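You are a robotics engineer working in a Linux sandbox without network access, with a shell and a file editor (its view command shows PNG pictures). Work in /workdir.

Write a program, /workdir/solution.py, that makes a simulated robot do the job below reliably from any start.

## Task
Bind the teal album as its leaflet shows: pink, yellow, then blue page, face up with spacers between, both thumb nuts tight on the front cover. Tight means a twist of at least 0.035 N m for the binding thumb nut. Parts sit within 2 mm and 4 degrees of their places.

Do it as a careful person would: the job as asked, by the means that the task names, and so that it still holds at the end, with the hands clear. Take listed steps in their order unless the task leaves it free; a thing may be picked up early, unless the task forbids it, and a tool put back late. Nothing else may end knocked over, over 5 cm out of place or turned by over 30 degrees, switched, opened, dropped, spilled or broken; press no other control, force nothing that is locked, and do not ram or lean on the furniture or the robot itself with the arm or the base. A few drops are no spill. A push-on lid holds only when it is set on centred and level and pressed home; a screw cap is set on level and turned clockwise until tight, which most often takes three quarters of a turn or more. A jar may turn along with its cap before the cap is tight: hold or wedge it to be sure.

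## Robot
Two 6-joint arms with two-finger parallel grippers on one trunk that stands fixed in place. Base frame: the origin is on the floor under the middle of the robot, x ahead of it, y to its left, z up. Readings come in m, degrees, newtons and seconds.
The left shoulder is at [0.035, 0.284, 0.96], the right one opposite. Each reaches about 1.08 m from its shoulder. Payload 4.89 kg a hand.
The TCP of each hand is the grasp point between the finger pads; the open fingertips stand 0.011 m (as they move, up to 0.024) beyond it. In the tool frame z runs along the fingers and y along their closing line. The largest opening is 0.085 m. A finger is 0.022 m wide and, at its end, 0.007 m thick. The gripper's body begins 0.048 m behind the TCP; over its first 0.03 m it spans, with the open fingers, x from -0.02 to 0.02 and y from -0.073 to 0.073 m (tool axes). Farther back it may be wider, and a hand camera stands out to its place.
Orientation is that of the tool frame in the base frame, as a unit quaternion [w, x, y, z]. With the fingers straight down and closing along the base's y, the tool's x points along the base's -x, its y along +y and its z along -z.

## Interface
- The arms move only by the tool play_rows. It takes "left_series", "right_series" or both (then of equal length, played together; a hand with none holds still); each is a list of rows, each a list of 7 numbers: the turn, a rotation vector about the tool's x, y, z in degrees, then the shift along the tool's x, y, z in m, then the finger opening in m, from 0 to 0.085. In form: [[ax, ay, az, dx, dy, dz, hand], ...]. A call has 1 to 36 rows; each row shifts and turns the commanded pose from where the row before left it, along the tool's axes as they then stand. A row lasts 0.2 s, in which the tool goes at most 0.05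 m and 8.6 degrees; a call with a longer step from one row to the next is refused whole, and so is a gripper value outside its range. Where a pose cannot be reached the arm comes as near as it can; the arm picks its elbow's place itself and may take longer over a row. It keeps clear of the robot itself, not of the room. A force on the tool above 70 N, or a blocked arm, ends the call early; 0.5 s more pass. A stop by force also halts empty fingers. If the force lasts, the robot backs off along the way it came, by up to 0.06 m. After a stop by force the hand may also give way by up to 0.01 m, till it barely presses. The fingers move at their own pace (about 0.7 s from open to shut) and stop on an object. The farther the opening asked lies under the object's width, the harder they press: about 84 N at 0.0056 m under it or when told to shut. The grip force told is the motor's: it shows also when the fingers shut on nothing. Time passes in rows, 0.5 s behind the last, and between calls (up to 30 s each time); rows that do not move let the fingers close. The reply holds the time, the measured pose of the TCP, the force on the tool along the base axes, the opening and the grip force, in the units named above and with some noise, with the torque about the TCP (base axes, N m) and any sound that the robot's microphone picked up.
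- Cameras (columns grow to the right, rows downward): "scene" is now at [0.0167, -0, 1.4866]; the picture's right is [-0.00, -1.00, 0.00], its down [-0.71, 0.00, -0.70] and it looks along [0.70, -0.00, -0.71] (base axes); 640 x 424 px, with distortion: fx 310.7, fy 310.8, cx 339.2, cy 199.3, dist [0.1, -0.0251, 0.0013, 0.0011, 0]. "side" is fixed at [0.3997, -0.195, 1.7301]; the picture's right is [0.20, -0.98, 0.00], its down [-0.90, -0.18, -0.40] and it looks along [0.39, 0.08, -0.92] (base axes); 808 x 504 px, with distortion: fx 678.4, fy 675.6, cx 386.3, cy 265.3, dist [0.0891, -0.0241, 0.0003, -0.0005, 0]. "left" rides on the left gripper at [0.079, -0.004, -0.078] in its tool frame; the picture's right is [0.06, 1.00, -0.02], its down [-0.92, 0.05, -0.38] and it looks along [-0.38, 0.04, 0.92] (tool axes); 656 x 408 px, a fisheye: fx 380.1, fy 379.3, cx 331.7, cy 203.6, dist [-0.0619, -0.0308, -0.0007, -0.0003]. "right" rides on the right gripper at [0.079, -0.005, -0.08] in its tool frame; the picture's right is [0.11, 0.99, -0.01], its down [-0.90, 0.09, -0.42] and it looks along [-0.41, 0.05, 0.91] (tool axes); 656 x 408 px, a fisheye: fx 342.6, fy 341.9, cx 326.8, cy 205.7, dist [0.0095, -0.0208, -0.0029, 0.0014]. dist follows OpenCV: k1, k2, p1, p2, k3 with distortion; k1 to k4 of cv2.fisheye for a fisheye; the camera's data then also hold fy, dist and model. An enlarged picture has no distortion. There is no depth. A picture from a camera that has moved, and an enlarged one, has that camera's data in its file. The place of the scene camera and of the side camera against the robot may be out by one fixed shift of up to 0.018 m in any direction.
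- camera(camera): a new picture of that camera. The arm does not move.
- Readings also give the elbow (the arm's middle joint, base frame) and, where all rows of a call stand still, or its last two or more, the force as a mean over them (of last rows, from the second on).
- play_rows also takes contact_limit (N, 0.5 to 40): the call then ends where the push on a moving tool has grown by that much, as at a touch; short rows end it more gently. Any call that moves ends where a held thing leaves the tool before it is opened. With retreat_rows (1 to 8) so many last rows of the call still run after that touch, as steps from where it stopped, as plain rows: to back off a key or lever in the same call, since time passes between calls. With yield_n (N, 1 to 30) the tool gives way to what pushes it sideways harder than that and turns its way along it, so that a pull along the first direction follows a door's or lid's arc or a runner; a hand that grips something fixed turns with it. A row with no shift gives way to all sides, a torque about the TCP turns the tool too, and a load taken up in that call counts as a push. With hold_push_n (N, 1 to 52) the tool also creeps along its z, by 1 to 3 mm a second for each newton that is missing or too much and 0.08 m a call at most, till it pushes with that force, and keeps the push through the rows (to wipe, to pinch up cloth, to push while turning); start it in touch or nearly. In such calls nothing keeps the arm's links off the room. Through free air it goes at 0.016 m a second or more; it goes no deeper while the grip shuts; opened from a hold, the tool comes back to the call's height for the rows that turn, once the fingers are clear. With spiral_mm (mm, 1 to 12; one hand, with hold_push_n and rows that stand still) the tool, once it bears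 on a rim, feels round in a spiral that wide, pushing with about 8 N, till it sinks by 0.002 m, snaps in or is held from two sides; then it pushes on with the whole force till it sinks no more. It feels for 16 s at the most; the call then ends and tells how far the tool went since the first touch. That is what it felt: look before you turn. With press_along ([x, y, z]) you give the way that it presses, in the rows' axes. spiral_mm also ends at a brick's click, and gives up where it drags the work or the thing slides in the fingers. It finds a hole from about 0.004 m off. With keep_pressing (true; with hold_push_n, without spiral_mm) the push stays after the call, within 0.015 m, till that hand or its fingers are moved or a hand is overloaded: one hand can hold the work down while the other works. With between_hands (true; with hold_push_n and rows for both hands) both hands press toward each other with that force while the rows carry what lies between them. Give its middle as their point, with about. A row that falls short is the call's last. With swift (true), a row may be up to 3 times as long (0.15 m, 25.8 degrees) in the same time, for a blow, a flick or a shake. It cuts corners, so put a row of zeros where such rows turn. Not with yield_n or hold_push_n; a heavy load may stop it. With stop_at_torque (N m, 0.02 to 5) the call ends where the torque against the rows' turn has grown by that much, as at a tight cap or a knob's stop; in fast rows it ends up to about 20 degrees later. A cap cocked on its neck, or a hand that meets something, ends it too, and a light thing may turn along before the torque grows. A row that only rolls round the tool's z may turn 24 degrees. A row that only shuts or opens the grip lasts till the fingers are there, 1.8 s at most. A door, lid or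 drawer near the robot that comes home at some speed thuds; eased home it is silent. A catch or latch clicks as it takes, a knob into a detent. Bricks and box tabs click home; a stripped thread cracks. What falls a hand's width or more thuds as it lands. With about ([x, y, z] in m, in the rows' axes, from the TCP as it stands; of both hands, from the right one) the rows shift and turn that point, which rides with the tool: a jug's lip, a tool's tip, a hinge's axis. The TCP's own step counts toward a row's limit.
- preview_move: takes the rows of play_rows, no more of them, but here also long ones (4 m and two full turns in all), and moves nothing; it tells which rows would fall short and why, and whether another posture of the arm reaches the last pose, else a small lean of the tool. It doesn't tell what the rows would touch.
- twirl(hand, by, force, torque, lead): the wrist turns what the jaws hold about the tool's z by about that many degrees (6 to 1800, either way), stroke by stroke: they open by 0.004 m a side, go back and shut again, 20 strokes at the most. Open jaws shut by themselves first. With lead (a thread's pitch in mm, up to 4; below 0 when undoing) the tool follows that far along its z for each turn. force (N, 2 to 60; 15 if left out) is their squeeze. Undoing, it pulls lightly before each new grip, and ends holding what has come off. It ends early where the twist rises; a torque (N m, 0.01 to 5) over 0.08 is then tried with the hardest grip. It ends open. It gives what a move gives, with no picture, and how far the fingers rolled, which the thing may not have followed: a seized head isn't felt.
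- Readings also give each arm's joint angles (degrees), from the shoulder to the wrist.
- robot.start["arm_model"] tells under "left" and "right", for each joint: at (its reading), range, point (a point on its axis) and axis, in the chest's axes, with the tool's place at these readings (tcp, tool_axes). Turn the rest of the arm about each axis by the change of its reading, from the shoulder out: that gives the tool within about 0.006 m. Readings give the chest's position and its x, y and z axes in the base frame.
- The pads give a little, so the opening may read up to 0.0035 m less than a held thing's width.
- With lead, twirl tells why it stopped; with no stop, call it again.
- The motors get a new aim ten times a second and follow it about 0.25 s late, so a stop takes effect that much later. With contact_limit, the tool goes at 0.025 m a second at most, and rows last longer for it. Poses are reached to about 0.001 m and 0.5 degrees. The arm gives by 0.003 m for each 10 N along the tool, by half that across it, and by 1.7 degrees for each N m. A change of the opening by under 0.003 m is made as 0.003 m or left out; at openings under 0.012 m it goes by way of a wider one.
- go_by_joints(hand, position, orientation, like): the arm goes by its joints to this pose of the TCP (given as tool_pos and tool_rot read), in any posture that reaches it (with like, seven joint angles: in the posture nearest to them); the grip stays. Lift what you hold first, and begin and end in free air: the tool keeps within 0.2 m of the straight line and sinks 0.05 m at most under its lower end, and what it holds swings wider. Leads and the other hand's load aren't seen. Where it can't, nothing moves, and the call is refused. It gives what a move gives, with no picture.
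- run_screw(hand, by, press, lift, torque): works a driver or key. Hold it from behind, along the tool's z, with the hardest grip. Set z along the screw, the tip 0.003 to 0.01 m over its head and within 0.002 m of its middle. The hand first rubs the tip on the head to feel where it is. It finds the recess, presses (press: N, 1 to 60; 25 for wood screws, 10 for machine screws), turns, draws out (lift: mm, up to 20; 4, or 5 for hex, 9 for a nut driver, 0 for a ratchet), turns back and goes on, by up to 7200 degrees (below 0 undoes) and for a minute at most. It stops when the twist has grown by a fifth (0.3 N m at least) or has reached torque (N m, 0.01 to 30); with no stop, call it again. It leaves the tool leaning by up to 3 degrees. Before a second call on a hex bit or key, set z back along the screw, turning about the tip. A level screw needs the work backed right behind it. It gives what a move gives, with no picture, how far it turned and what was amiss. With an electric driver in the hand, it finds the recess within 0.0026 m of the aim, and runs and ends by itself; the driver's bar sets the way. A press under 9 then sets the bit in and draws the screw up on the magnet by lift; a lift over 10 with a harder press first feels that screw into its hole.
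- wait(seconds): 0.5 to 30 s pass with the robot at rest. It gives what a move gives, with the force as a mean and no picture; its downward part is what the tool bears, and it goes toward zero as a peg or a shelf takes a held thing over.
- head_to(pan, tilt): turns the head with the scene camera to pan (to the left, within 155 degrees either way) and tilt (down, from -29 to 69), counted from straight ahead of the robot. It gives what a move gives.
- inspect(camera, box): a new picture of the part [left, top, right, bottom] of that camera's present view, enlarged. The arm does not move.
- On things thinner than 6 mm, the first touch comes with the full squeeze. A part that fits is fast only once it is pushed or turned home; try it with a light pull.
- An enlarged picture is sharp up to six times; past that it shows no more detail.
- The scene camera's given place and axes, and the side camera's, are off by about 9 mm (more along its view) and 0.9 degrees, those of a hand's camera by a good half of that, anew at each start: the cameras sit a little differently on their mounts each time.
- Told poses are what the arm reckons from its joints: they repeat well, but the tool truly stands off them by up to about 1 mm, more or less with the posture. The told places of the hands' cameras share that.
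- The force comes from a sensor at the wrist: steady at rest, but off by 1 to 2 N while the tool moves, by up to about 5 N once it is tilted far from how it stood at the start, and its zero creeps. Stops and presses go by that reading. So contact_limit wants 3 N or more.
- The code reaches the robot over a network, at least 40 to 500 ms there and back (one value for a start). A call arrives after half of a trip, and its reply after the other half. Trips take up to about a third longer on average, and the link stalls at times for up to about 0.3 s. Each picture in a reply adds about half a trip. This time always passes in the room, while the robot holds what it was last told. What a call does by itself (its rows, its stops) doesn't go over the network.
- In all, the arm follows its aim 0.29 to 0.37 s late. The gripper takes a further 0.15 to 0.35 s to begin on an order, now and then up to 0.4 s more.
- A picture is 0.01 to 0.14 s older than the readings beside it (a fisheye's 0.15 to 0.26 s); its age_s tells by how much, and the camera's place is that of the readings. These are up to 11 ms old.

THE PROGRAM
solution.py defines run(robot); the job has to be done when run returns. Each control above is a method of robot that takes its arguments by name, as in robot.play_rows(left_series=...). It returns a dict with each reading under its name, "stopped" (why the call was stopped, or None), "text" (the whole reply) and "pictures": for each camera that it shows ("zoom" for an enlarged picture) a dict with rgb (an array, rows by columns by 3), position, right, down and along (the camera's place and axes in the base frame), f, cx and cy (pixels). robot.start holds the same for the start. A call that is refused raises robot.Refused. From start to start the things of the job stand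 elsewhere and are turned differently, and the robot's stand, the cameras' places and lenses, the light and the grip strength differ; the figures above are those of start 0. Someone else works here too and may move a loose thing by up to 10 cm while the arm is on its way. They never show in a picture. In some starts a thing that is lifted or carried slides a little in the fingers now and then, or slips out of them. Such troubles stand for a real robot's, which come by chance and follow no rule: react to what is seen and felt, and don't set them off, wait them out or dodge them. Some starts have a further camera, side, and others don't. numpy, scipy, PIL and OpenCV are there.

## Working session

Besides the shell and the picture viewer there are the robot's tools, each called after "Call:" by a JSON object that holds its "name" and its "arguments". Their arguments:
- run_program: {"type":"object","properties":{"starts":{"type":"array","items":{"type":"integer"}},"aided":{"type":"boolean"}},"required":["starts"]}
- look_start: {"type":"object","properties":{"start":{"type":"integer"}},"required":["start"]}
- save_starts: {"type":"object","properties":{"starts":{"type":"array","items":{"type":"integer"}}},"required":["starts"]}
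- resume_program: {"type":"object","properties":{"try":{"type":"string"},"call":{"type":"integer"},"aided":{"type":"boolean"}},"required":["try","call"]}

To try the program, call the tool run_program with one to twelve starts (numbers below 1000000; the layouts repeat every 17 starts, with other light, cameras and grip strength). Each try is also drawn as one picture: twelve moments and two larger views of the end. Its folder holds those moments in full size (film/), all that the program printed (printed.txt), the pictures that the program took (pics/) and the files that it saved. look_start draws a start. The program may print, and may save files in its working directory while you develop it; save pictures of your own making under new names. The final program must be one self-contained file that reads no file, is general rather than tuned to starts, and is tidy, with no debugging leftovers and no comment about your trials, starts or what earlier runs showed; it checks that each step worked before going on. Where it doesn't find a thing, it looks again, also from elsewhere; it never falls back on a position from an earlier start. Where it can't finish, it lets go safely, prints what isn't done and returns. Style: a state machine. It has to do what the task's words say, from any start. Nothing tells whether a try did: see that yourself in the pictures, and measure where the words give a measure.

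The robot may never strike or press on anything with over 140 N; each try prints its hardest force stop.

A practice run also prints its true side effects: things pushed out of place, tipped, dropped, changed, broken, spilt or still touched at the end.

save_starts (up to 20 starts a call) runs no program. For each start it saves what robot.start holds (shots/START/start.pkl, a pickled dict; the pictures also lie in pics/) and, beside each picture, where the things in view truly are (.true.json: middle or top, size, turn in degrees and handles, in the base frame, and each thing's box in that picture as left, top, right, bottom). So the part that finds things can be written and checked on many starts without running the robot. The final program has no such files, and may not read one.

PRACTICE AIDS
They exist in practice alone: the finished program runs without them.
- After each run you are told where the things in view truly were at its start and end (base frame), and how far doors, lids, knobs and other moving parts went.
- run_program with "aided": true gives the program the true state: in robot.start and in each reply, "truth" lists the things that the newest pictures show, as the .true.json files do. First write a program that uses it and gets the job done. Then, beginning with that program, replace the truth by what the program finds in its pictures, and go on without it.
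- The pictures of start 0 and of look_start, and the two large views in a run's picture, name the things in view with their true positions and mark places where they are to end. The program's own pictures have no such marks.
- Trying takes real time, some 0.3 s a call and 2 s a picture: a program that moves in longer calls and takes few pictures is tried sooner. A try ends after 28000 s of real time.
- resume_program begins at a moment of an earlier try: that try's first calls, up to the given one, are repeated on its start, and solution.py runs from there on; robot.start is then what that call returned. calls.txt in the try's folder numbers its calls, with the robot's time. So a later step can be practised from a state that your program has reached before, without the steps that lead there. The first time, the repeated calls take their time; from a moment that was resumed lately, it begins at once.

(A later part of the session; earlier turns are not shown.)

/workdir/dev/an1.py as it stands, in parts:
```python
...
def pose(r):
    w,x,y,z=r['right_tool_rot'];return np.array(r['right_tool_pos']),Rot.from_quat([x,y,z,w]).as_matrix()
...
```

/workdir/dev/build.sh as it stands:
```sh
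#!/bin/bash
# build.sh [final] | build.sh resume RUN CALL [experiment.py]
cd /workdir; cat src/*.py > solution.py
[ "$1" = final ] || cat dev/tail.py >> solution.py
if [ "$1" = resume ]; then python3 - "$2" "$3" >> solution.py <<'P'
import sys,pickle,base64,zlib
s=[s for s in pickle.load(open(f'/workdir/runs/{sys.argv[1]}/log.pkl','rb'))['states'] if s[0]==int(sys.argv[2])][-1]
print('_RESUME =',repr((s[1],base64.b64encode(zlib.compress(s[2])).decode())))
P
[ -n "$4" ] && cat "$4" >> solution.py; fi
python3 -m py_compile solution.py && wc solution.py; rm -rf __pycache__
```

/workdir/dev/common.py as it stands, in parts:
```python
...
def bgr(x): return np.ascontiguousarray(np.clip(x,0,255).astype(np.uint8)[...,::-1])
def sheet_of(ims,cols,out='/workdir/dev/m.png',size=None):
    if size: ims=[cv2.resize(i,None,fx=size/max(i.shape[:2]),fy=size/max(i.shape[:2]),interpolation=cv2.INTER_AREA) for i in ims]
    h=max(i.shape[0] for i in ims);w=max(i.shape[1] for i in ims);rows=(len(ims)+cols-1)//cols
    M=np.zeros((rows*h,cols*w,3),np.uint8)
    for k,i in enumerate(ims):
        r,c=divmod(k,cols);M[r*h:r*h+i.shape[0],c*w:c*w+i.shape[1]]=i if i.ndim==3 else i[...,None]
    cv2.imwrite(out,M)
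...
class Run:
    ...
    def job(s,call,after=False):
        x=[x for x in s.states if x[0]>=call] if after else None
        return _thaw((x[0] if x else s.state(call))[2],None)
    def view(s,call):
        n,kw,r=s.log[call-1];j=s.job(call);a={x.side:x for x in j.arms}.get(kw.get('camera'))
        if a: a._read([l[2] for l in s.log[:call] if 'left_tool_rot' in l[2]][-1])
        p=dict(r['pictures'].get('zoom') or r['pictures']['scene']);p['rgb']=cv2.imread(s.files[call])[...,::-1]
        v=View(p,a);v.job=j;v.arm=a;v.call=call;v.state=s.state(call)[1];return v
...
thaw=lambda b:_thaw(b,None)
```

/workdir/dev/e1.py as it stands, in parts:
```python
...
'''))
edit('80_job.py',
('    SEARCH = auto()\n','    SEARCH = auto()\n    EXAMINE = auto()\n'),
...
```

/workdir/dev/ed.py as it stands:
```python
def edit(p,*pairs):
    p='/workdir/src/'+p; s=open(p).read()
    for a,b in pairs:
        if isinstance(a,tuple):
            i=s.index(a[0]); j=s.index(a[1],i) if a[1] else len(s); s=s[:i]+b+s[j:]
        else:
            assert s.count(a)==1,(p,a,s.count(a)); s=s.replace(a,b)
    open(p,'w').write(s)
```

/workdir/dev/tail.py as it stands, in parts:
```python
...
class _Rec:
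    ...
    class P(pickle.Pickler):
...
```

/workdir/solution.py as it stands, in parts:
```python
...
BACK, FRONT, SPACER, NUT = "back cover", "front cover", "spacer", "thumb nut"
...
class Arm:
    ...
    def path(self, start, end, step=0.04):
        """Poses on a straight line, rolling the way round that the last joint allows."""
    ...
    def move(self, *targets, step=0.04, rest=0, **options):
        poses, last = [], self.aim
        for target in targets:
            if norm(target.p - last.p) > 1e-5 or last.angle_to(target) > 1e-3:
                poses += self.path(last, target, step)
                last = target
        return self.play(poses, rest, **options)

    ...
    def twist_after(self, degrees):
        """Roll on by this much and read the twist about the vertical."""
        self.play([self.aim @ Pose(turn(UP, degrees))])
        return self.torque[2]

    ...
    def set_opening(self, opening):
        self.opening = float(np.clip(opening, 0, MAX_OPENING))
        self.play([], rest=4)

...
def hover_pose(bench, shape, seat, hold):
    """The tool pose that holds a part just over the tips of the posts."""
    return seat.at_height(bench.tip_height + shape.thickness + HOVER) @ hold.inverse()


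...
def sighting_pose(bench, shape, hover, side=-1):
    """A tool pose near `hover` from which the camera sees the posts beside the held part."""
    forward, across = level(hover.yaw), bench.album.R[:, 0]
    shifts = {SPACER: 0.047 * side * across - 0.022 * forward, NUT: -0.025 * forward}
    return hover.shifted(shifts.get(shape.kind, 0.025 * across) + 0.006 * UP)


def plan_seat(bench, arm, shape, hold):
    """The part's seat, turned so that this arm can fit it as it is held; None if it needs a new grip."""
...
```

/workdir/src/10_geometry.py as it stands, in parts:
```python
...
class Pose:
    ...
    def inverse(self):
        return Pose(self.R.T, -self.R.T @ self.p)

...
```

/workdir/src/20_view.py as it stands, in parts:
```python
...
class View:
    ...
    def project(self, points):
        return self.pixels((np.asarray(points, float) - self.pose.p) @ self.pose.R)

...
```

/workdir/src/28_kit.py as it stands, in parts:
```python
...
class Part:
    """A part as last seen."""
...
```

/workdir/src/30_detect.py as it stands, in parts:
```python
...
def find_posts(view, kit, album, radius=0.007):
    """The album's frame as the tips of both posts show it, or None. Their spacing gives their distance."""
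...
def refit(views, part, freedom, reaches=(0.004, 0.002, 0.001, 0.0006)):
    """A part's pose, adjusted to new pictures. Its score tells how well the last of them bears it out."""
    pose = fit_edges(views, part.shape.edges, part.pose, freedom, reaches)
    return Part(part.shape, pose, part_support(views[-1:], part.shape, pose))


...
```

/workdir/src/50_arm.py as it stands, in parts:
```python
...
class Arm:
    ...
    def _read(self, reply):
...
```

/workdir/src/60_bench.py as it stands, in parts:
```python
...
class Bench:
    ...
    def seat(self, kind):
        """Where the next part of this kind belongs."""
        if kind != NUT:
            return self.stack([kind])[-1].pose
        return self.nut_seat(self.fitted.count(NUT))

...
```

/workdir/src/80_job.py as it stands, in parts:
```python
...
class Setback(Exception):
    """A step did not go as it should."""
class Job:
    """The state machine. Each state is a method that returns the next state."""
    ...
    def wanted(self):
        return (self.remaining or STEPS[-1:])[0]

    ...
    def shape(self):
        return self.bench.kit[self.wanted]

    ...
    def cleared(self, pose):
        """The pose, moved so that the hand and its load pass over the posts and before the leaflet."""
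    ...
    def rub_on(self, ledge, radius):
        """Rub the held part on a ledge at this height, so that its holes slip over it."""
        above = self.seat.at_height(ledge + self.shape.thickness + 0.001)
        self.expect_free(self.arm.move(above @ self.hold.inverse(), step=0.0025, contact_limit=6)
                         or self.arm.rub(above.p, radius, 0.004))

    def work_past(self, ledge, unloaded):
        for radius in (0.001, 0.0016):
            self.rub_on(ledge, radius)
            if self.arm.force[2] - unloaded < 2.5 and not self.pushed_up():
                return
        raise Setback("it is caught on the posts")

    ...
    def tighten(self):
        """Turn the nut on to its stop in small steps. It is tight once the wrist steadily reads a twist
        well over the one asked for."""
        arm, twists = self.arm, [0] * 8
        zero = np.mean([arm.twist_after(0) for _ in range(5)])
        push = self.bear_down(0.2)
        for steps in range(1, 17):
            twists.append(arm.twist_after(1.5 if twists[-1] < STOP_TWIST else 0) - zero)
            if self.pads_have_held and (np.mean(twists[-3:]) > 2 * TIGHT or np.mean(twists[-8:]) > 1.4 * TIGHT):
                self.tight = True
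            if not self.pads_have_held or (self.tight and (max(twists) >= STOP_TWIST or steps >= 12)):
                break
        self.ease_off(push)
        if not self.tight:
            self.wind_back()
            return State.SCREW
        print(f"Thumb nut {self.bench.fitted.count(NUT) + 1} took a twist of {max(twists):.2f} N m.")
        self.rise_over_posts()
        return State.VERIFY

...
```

View /workdir/dev/m.png

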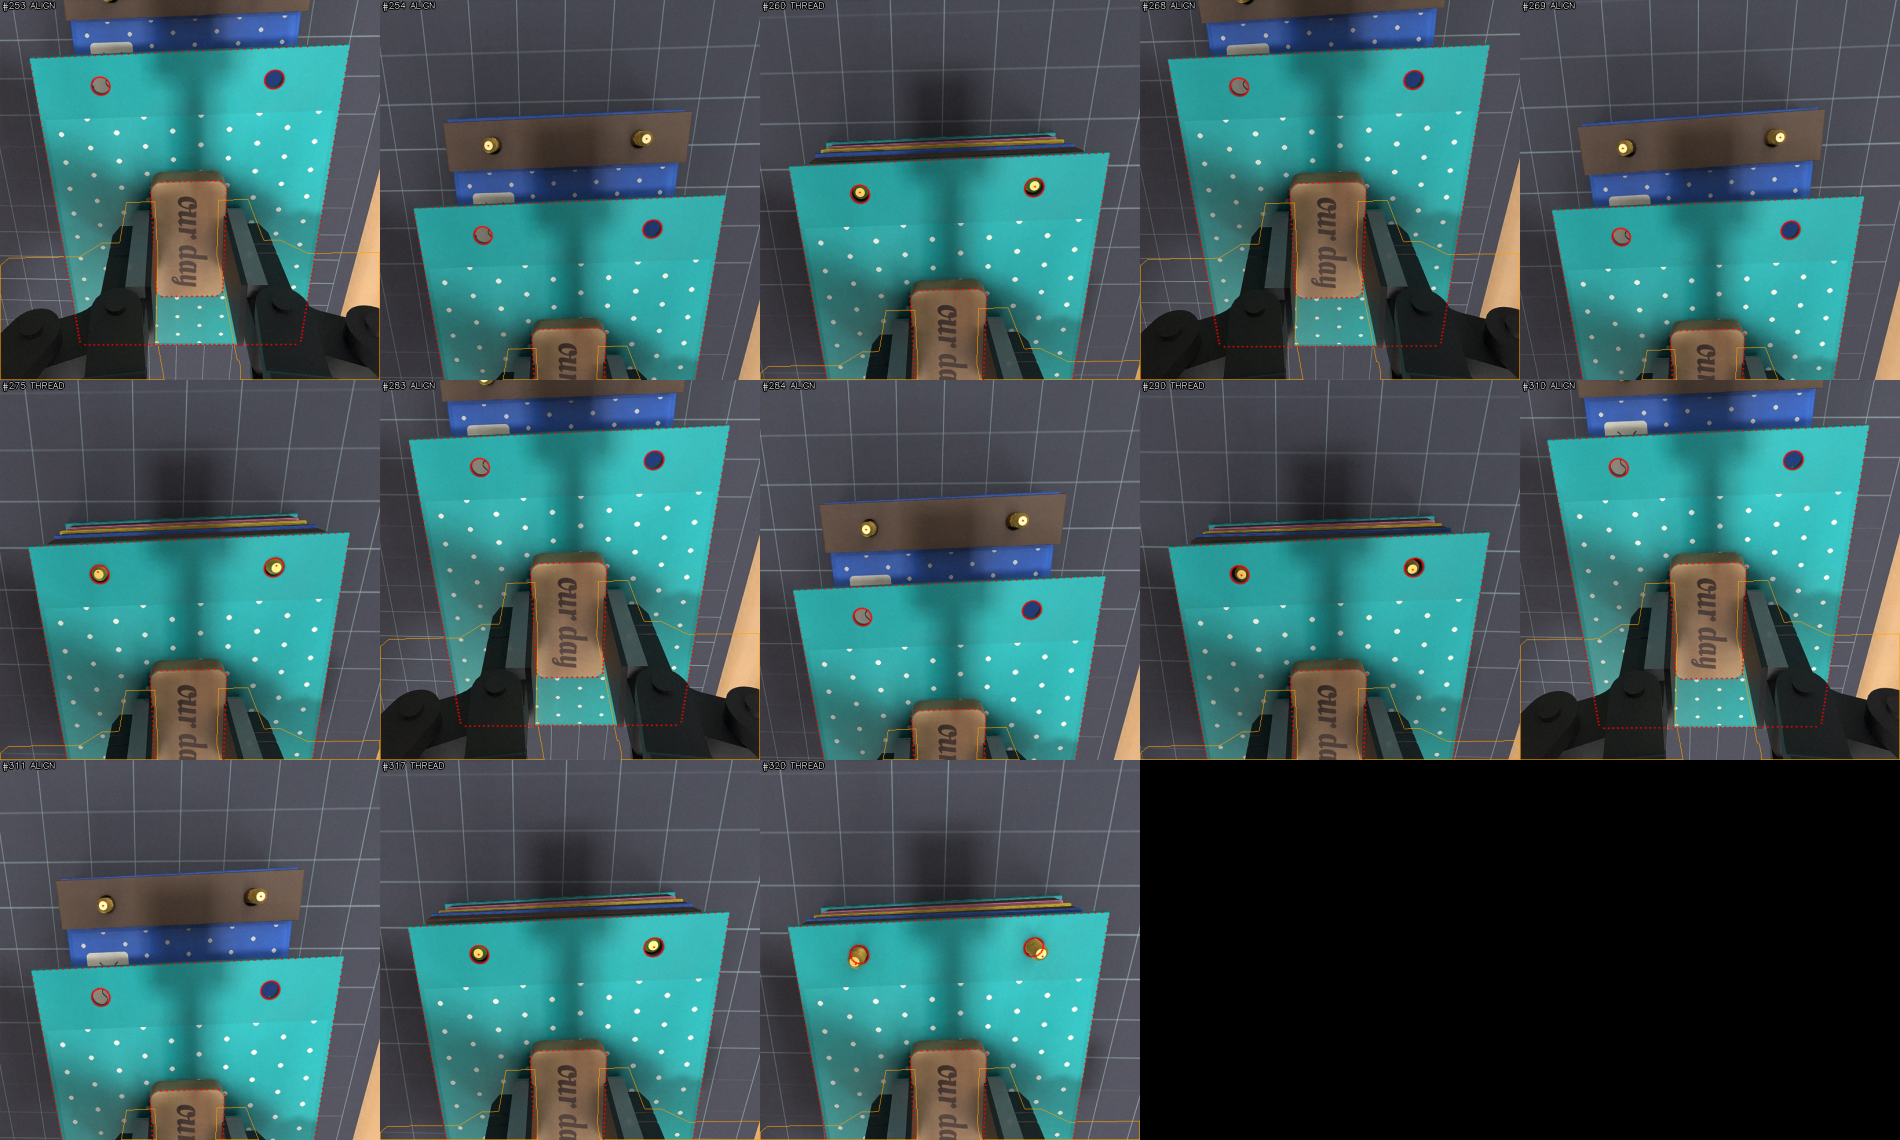

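```bash
cd /workdir/dev; python3 - <<'E'
from common import *
r=Run('025_start46')
for c in (257,258,259,261,262,263,264,272,274,276,277,279,287,314,316,318,319):
    j=r.job(c); a=j.arm; a._read(r.log[c-1][2]); P=j.seat.inverse()@a.pose@j.hold
    print(c,(P.p*1e3).round(1),round(P.yaw,2),round(P.tilt,2),'hold yaw',round(j.hold.yaw,2),'album',round(j.bench.album.yaw,2))
ims=[]
for c in (260,275,290,317):
    v=r.view(c); j=v.job; h=refit([v],Part(j.shape,v.tool@j.hold),(4,4,.004,.003)); al=find_posts(v,j.bench.kit,j.bench.album,0.004)
    if al: P=al.inverse()@h.pose; print(c,(P.p*1e3).round(2),round(P.yaw,2))
    for hole in h.pose(h.shape.holes):
        x,y=v.project(hole); ims.append(cv2.resize(cv2.getRectSubPix(bgr(v.rgb),(70,70),(x,y)),(230,230),interpolation=cv2.INTER_CUBIC))
sheet_of(ims,8)
import collections
n=collections.Counter()
for d in sorted(glob.glob('/workdir/runs/02[1235]_*')):
    if not glob.glob(d+'/log.pkl'): continue
    r=Run(d.split('/')[-1])
    for k,(c,st,b) in enumerate(r.states[:-1]):
        if st=='THREAD':
            e=r.states[k+1][0]; j=thaw(b)
            rubs=sum(1 for l in r.log[c:e] if any(len(v)==35 for a,v in l[1].items() if 'series' in a))
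            n[j.wanted.split()[-1],rubs,r.states[k+1][1]]+=1
print(sorted(n.items()))
E
```

```text
257 [ 0.  -0.  15.1] -0.18 0.18 hold yaw -179.99 album -83.67
258 [ 0.2  0.4 11.1] -0.18 0.41 hold yaw -179.99 album -83.67
259 [0.6 0.2 8. ] 0.31 0.41 hold yaw -179.99 album -83.67
261 [0.6 0.3 3.5] 0.31 0.41 hold yaw -179.99 album -83.67
262 [-0.1  0.2  1.8] 0.31 0.38 hold yaw -179.99 album -83.67
263 [0.2 0.1 3.2] 0.31 0.41 hold yaw -179.99 album -83.67
264 [0.2 0.8 1.5] -0.01 0.56 hold yaw -179.99 album -83.67
272 [ 0.7  0.1 14.7] 0.04 0.25 hold yaw 179.88 album -82.79
274 [0.9 0.2 6. ] 0.29 0.02 hold yaw 179.88 album -82.79
276 [1.  0.2 2.1] 0.29 0.02 hold yaw 179.88 album -82.79
277 [ 0.8  0.1 -0.7] 0.29 0.12 hold yaw 179.88 album -82.79
279 [ 0.5  0.4 -0.7] 0.21 0.12 hold yaw 179.88 album -82.79
287 [-0.8  0.3 15.2] -0.22 0.08 hold yaw 179.84 album -82.33
314 [ 0.4  0.4 15.4] -0.29 0.09 hold yaw 179.8 album -82.22
316 [0.3 0.3 7.7] -0.04 0.16 hold yaw 179.8 album -82.22
318 [-0.4 -0.2  4.4] -0.04 0.18 hold yaw 179.8 album -82.22
319 [-0.4  0.1 -0.1] -0.04 0.16 hold yaw 179.8 album -82.22
275 [ 0.49 -0.11 44.01] 0.16
290 [-0.75 -0.2  48.06] 0.46
[(('cover', 1, 'RECOVER'), 1), (('cover', 2, 'VERIFY'), 39), (('cover', 3, 'RECOVER'), 2), (('cover', 3, 'VERIFY'), 1), (('page', 2, 'RECOVER'), 2), (('page', 2, 'VERIFY'), 130), (('spacer', 0, 'RECOVER'), 1), (('spacer', 1, 'RECOVER'), 8), (('spacer', 2, 'RECOVER'), 15), (('spacer', 2, 'VERIFY'), 169), (('spacer', 3, 'RECOVER'), 1), (('spacer', 3, 'VERIFY'), 1)]
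```

View /workdir/dev/m.png

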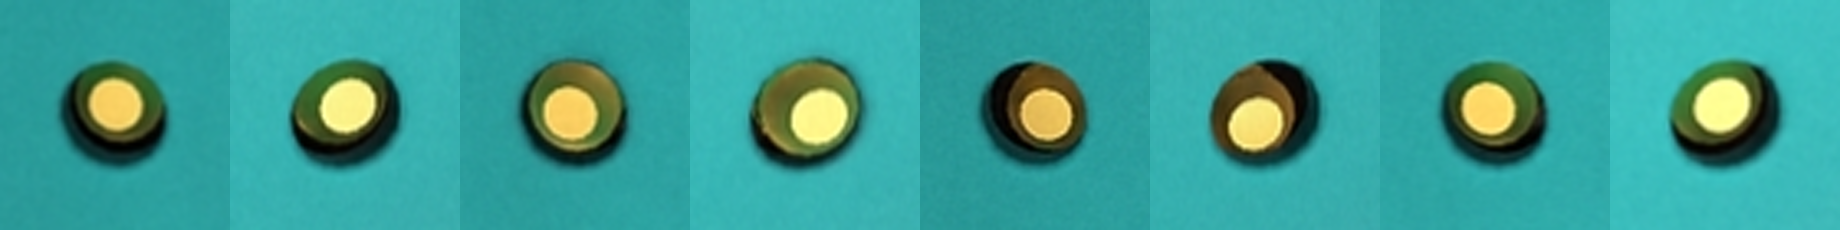

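```bash
cd /workdir; grep -H "left the tool" runs/02*/printed.txt | cut -c1-90; cat dev/x1.py dev/x2.py | head -60
```

```text
runs/021_start18/printed.txt:ALIGN, spacer: the arm stopped (stopped in row 16 (right hand
runs/021_start20/printed.txt:ALIGN, blue page: the arm stopped (stopped in row 6 (left han
runs/021_start33/printed.txt:ALIGN, front cover: the arm stopped (stopped in row 5 (right 
runs/022_start12/printed.txt:ALIGN, front cover: the arm stopped (stopped in row 36 (right
runs/022_start26/printed.txt:THREAD, spacer: the arm stopped (stopped in row 5 (right hand
runs/022_start29/printed.txt:ALIGN, spacer: the arm stopped (stopped in row 12 (right hand
runs/022_start32/printed.txt:ALIGN, spacer: the arm stopped (stopped in row 14 (right hand
runs/022_start33/printed.txt:ALIGN, spacer: the arm stopped (stopped in row 7 (right hand)
runs/022_start33/printed.txt:ALIGN, blue page: the arm stopped (stopped in row 6 (left han
runs/023_start17/printed.txt:ALIGN, spacer: the arm stopped (stopped in row 6 (right hand)
runs/023_start2/printed.txt:ALIGN, spacer: the arm stopped (stopped in row 4 (right hand):
runs/023_start26/printed.txt:ALIGN, pink page: the arm stopped (stopped in row 4 (right ha
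runs/023_start26/printed.txt:ALIGN, front cover: the arm stopped (stopped in row 31 (right
runs/023_start26/printed.txt:ALIGN, front cover: the arm stopped (stopped in row 11 (right
runs/023_start30/printed.txt:ALIGN, spacer: the arm stopped (stopped in row 5 (left hand):
runs/023_start30/printed.txt:ALIGN, spacer: the arm stopped (stopped in row 20 (left hand)
runs/023_start32/printed.txt:ALIGN, front cover: the arm stopped (stopped in row 23 (right
runs/023_start32/printed.txt:ALIGN, front cover: the arm stopped (stopped in row 5 (left h
runs/023_start8/printed.txt:ALIGN, spacer: the arm stopped (stopped in row 8 (right hand):
runs/025_start46/printed.txt:ALIGN, spacer: the arm stopped (stopped in row 6 (right hand)
def _x(job):
    arm,bench,shape=job.arm,job.bench,job.shape
    arm.aim=arm.pose
    def rel(): 
        p=arm.pose@job.hold
        return np.r_[(bench.album.inverse()(p.p)-(0,0,bench.kit.post_height+shape.thickness))*1e3,(p.yaw-job.seat.yaw)].round(1)
    mf=lambda: np.array(arm.reply[arm.side+'_mean force'])
    def prep(dx,dy,yaw=0):
        a0=bench.album;h0=job.hold
        job.align()
        print('m album',(a0.inverse()(bench.album.p)*1e3).round(1),round(bench.album.yaw-a0.yaw,1),'hold',((job.hold.p-h0.p)*1e3).round(1),Rotation.from_matrix(job.hold.R@h0.R.T).as_rotvec(degrees=True).round(1))
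        hover = hover_pose(bench, shape, job.seat@Pose(turn(UP,yaw),np.array([dx,dy,0])*1e-3), job.hold)
        arm.settle(hover,-UP*0.006); arm.play([],rest=4)
        return hover,mf()
    for dx,dy,yaw in [(0,0,0),(.6,0,0),(0,.6,0),(-.6,-.3,.4),(.3,-.6,-.4),(1,0,0),(0,-1,0),(0,0,.8)]:
        hover,f0=prep(dx,dy,yaw);o=[]
        for d in (0,bench.kit.thread_length):
            arm.move(hover.shifted(-UP*(HOVER+d-0.0007)),step=0.004)
            arm.rub(job.seat.p,0.001,0.0035); o+=[rel(),(mf()-f0).round(1)]
        print('x',dx,dy,yaw,*o)
        job.rise_over_posts()
    hover,f0=prep(0,2.2)
    for k in range(10):
        arm.move(hover.shifted(-UP*(HOVER+k*0.0011)),rest=4); print('p',rel(),(mf()-f0).round(1),arm.torque)
    job.rise_over_posts();prep(0,0)
_EXPERIMENT=_x
def _x(job):
    np.set_printoptions(suppress=True)
    arm,bench,shape=job.arm,job.bench,job.shape
    def rel(): 
        p=arm.pose@job.hold
        return np.r_[(p.p-job.seat.p)*1e3,arm.roll(arm.pose),p.tilt].round(1)
    def say(t): print(t,rel(),arm.force,arm.torque,arm.width,arm.reply['clock'],*[l for l in arm.reply['text'].split('\n') if not l.startswith(('left','right','chest','head','clock','stopped'))])
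    job.align()
    job.hold=Pose(swing(job.hold.R[:,2],-UP)@job.hold.R,job.hold.p)
    hover = hover_pose(bench, shape, job.seat, job.hold)
    arm.settle(hover,-UP*0.006); say('h')
    arm.feel(-UP,0.014,0.0008,limit=3); say('f')
    z=job.seat.p[2]-shape.thickness+0.0045+0.0238
    down=-UP+0.17*level(bearing(arm.base-job.seat.p))
    def spin(by,row,rest=0,**kw):
        n=int(abs(by)/row)+1
        return arm.play([arm.aim@Pose(turn(UP,by*k/n)) for k in range(1,n+1)],rest,**kw)
    look=lambda: arm.look(job.seat.p,0.06)
    for k in range(13):
        arm.move(arm.aim.shifted(down*0.005),rest=2); say('p')
        st=spin(150-arm.roll(arm.aim),8.4,stop_at_torque=0.03); say('s')
        if st and k>6: break
        if not st: arm.move(arm.aim.shifted(-down*0.0045))
        arm.set_opening(0.023); arm.move(arm.aim.at_height(z))
        spin(-140-arm.roll(arm.aim),23,3); arm.reconcile(); look(); arm.set_opening(0)
    arm.aim=arm.pose
    arm.play([],rest=4);say('r')
    for depth in (0.005,0.008):
        arm.set_opening(0.023); arm.move(arm.aim.at_height(z))
        spin(-140-arm.roll(arm.aim),23,3); arm.reconcile(); look(); arm.set_opening(0); say('c')
        arm.move(arm.aim.shifted(down*depth),step=0.003,rest=3); say('p')
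        for k in range(6):
            spin(1.5,8,rest=3*(k%2)); say('t')
        arm.move(arm.aim.shifted(-down*depth),rest=3); say('p')
```

```bash
cd /workdir/dev; python3 - <<'E'
from ed import edit
edit('80_job.py',
("for steps in range(1, 17):","for steps in range(1, 25):"),
("arm.twist_after(1.5 if","arm.twist_after(1 if"),
("or steps >= 12","or steps >= 18"),
("""        for radius in (0.001, 0.0016):
            self.rub_on(ledge, radius)""","""        for radius in (0.001, 0.0016, 0.0007):
            self.rub_on(ledge, radius)"""))
E
cat > inject.py <<'E'

# ---- practice-only fault injection
_align=Job.align; _done=set()
def _drop_align(job):
    arm,bench,shape=job.arm,job.bench,job.shape; k=len(bench.fitted)
    rng=np.random.default_rng(int(abs(bench.album.p[0])*1e7)+k)
    seat=plan_seat(bench,arm,shape,job.hold)
    if k in _done or seat is None: return _align(job)
    _done.add(k)
    if rng.random()>{NUT:1,SPACER:0.6}.get(shape.kind,0.35): return _align(job)
    target=job.cleared(sighting_pose(bench,shape,hover_pose(bench,shape,seat,job.hold)))
    way=[job.cleared(p) for p in [arm.aim]+arm.path(arm.aim,target,0.036)]
    n=int(rng.integers(1,len(way)+1))
    arm.move(*way[:n],step=0.045); arm.opening=arm.width+0.008
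    arm.move(*way[n:n+4],step=0.045,rest=4); arm.set_opening(0)
    raise Setback(f'INJECTED DROP {n}/{len(way)}')
Job.align=_drop_align
E
./build.sh; cat inject.py >> ../solution.py
```

```text
  2232  12818 108664 solution.py
```

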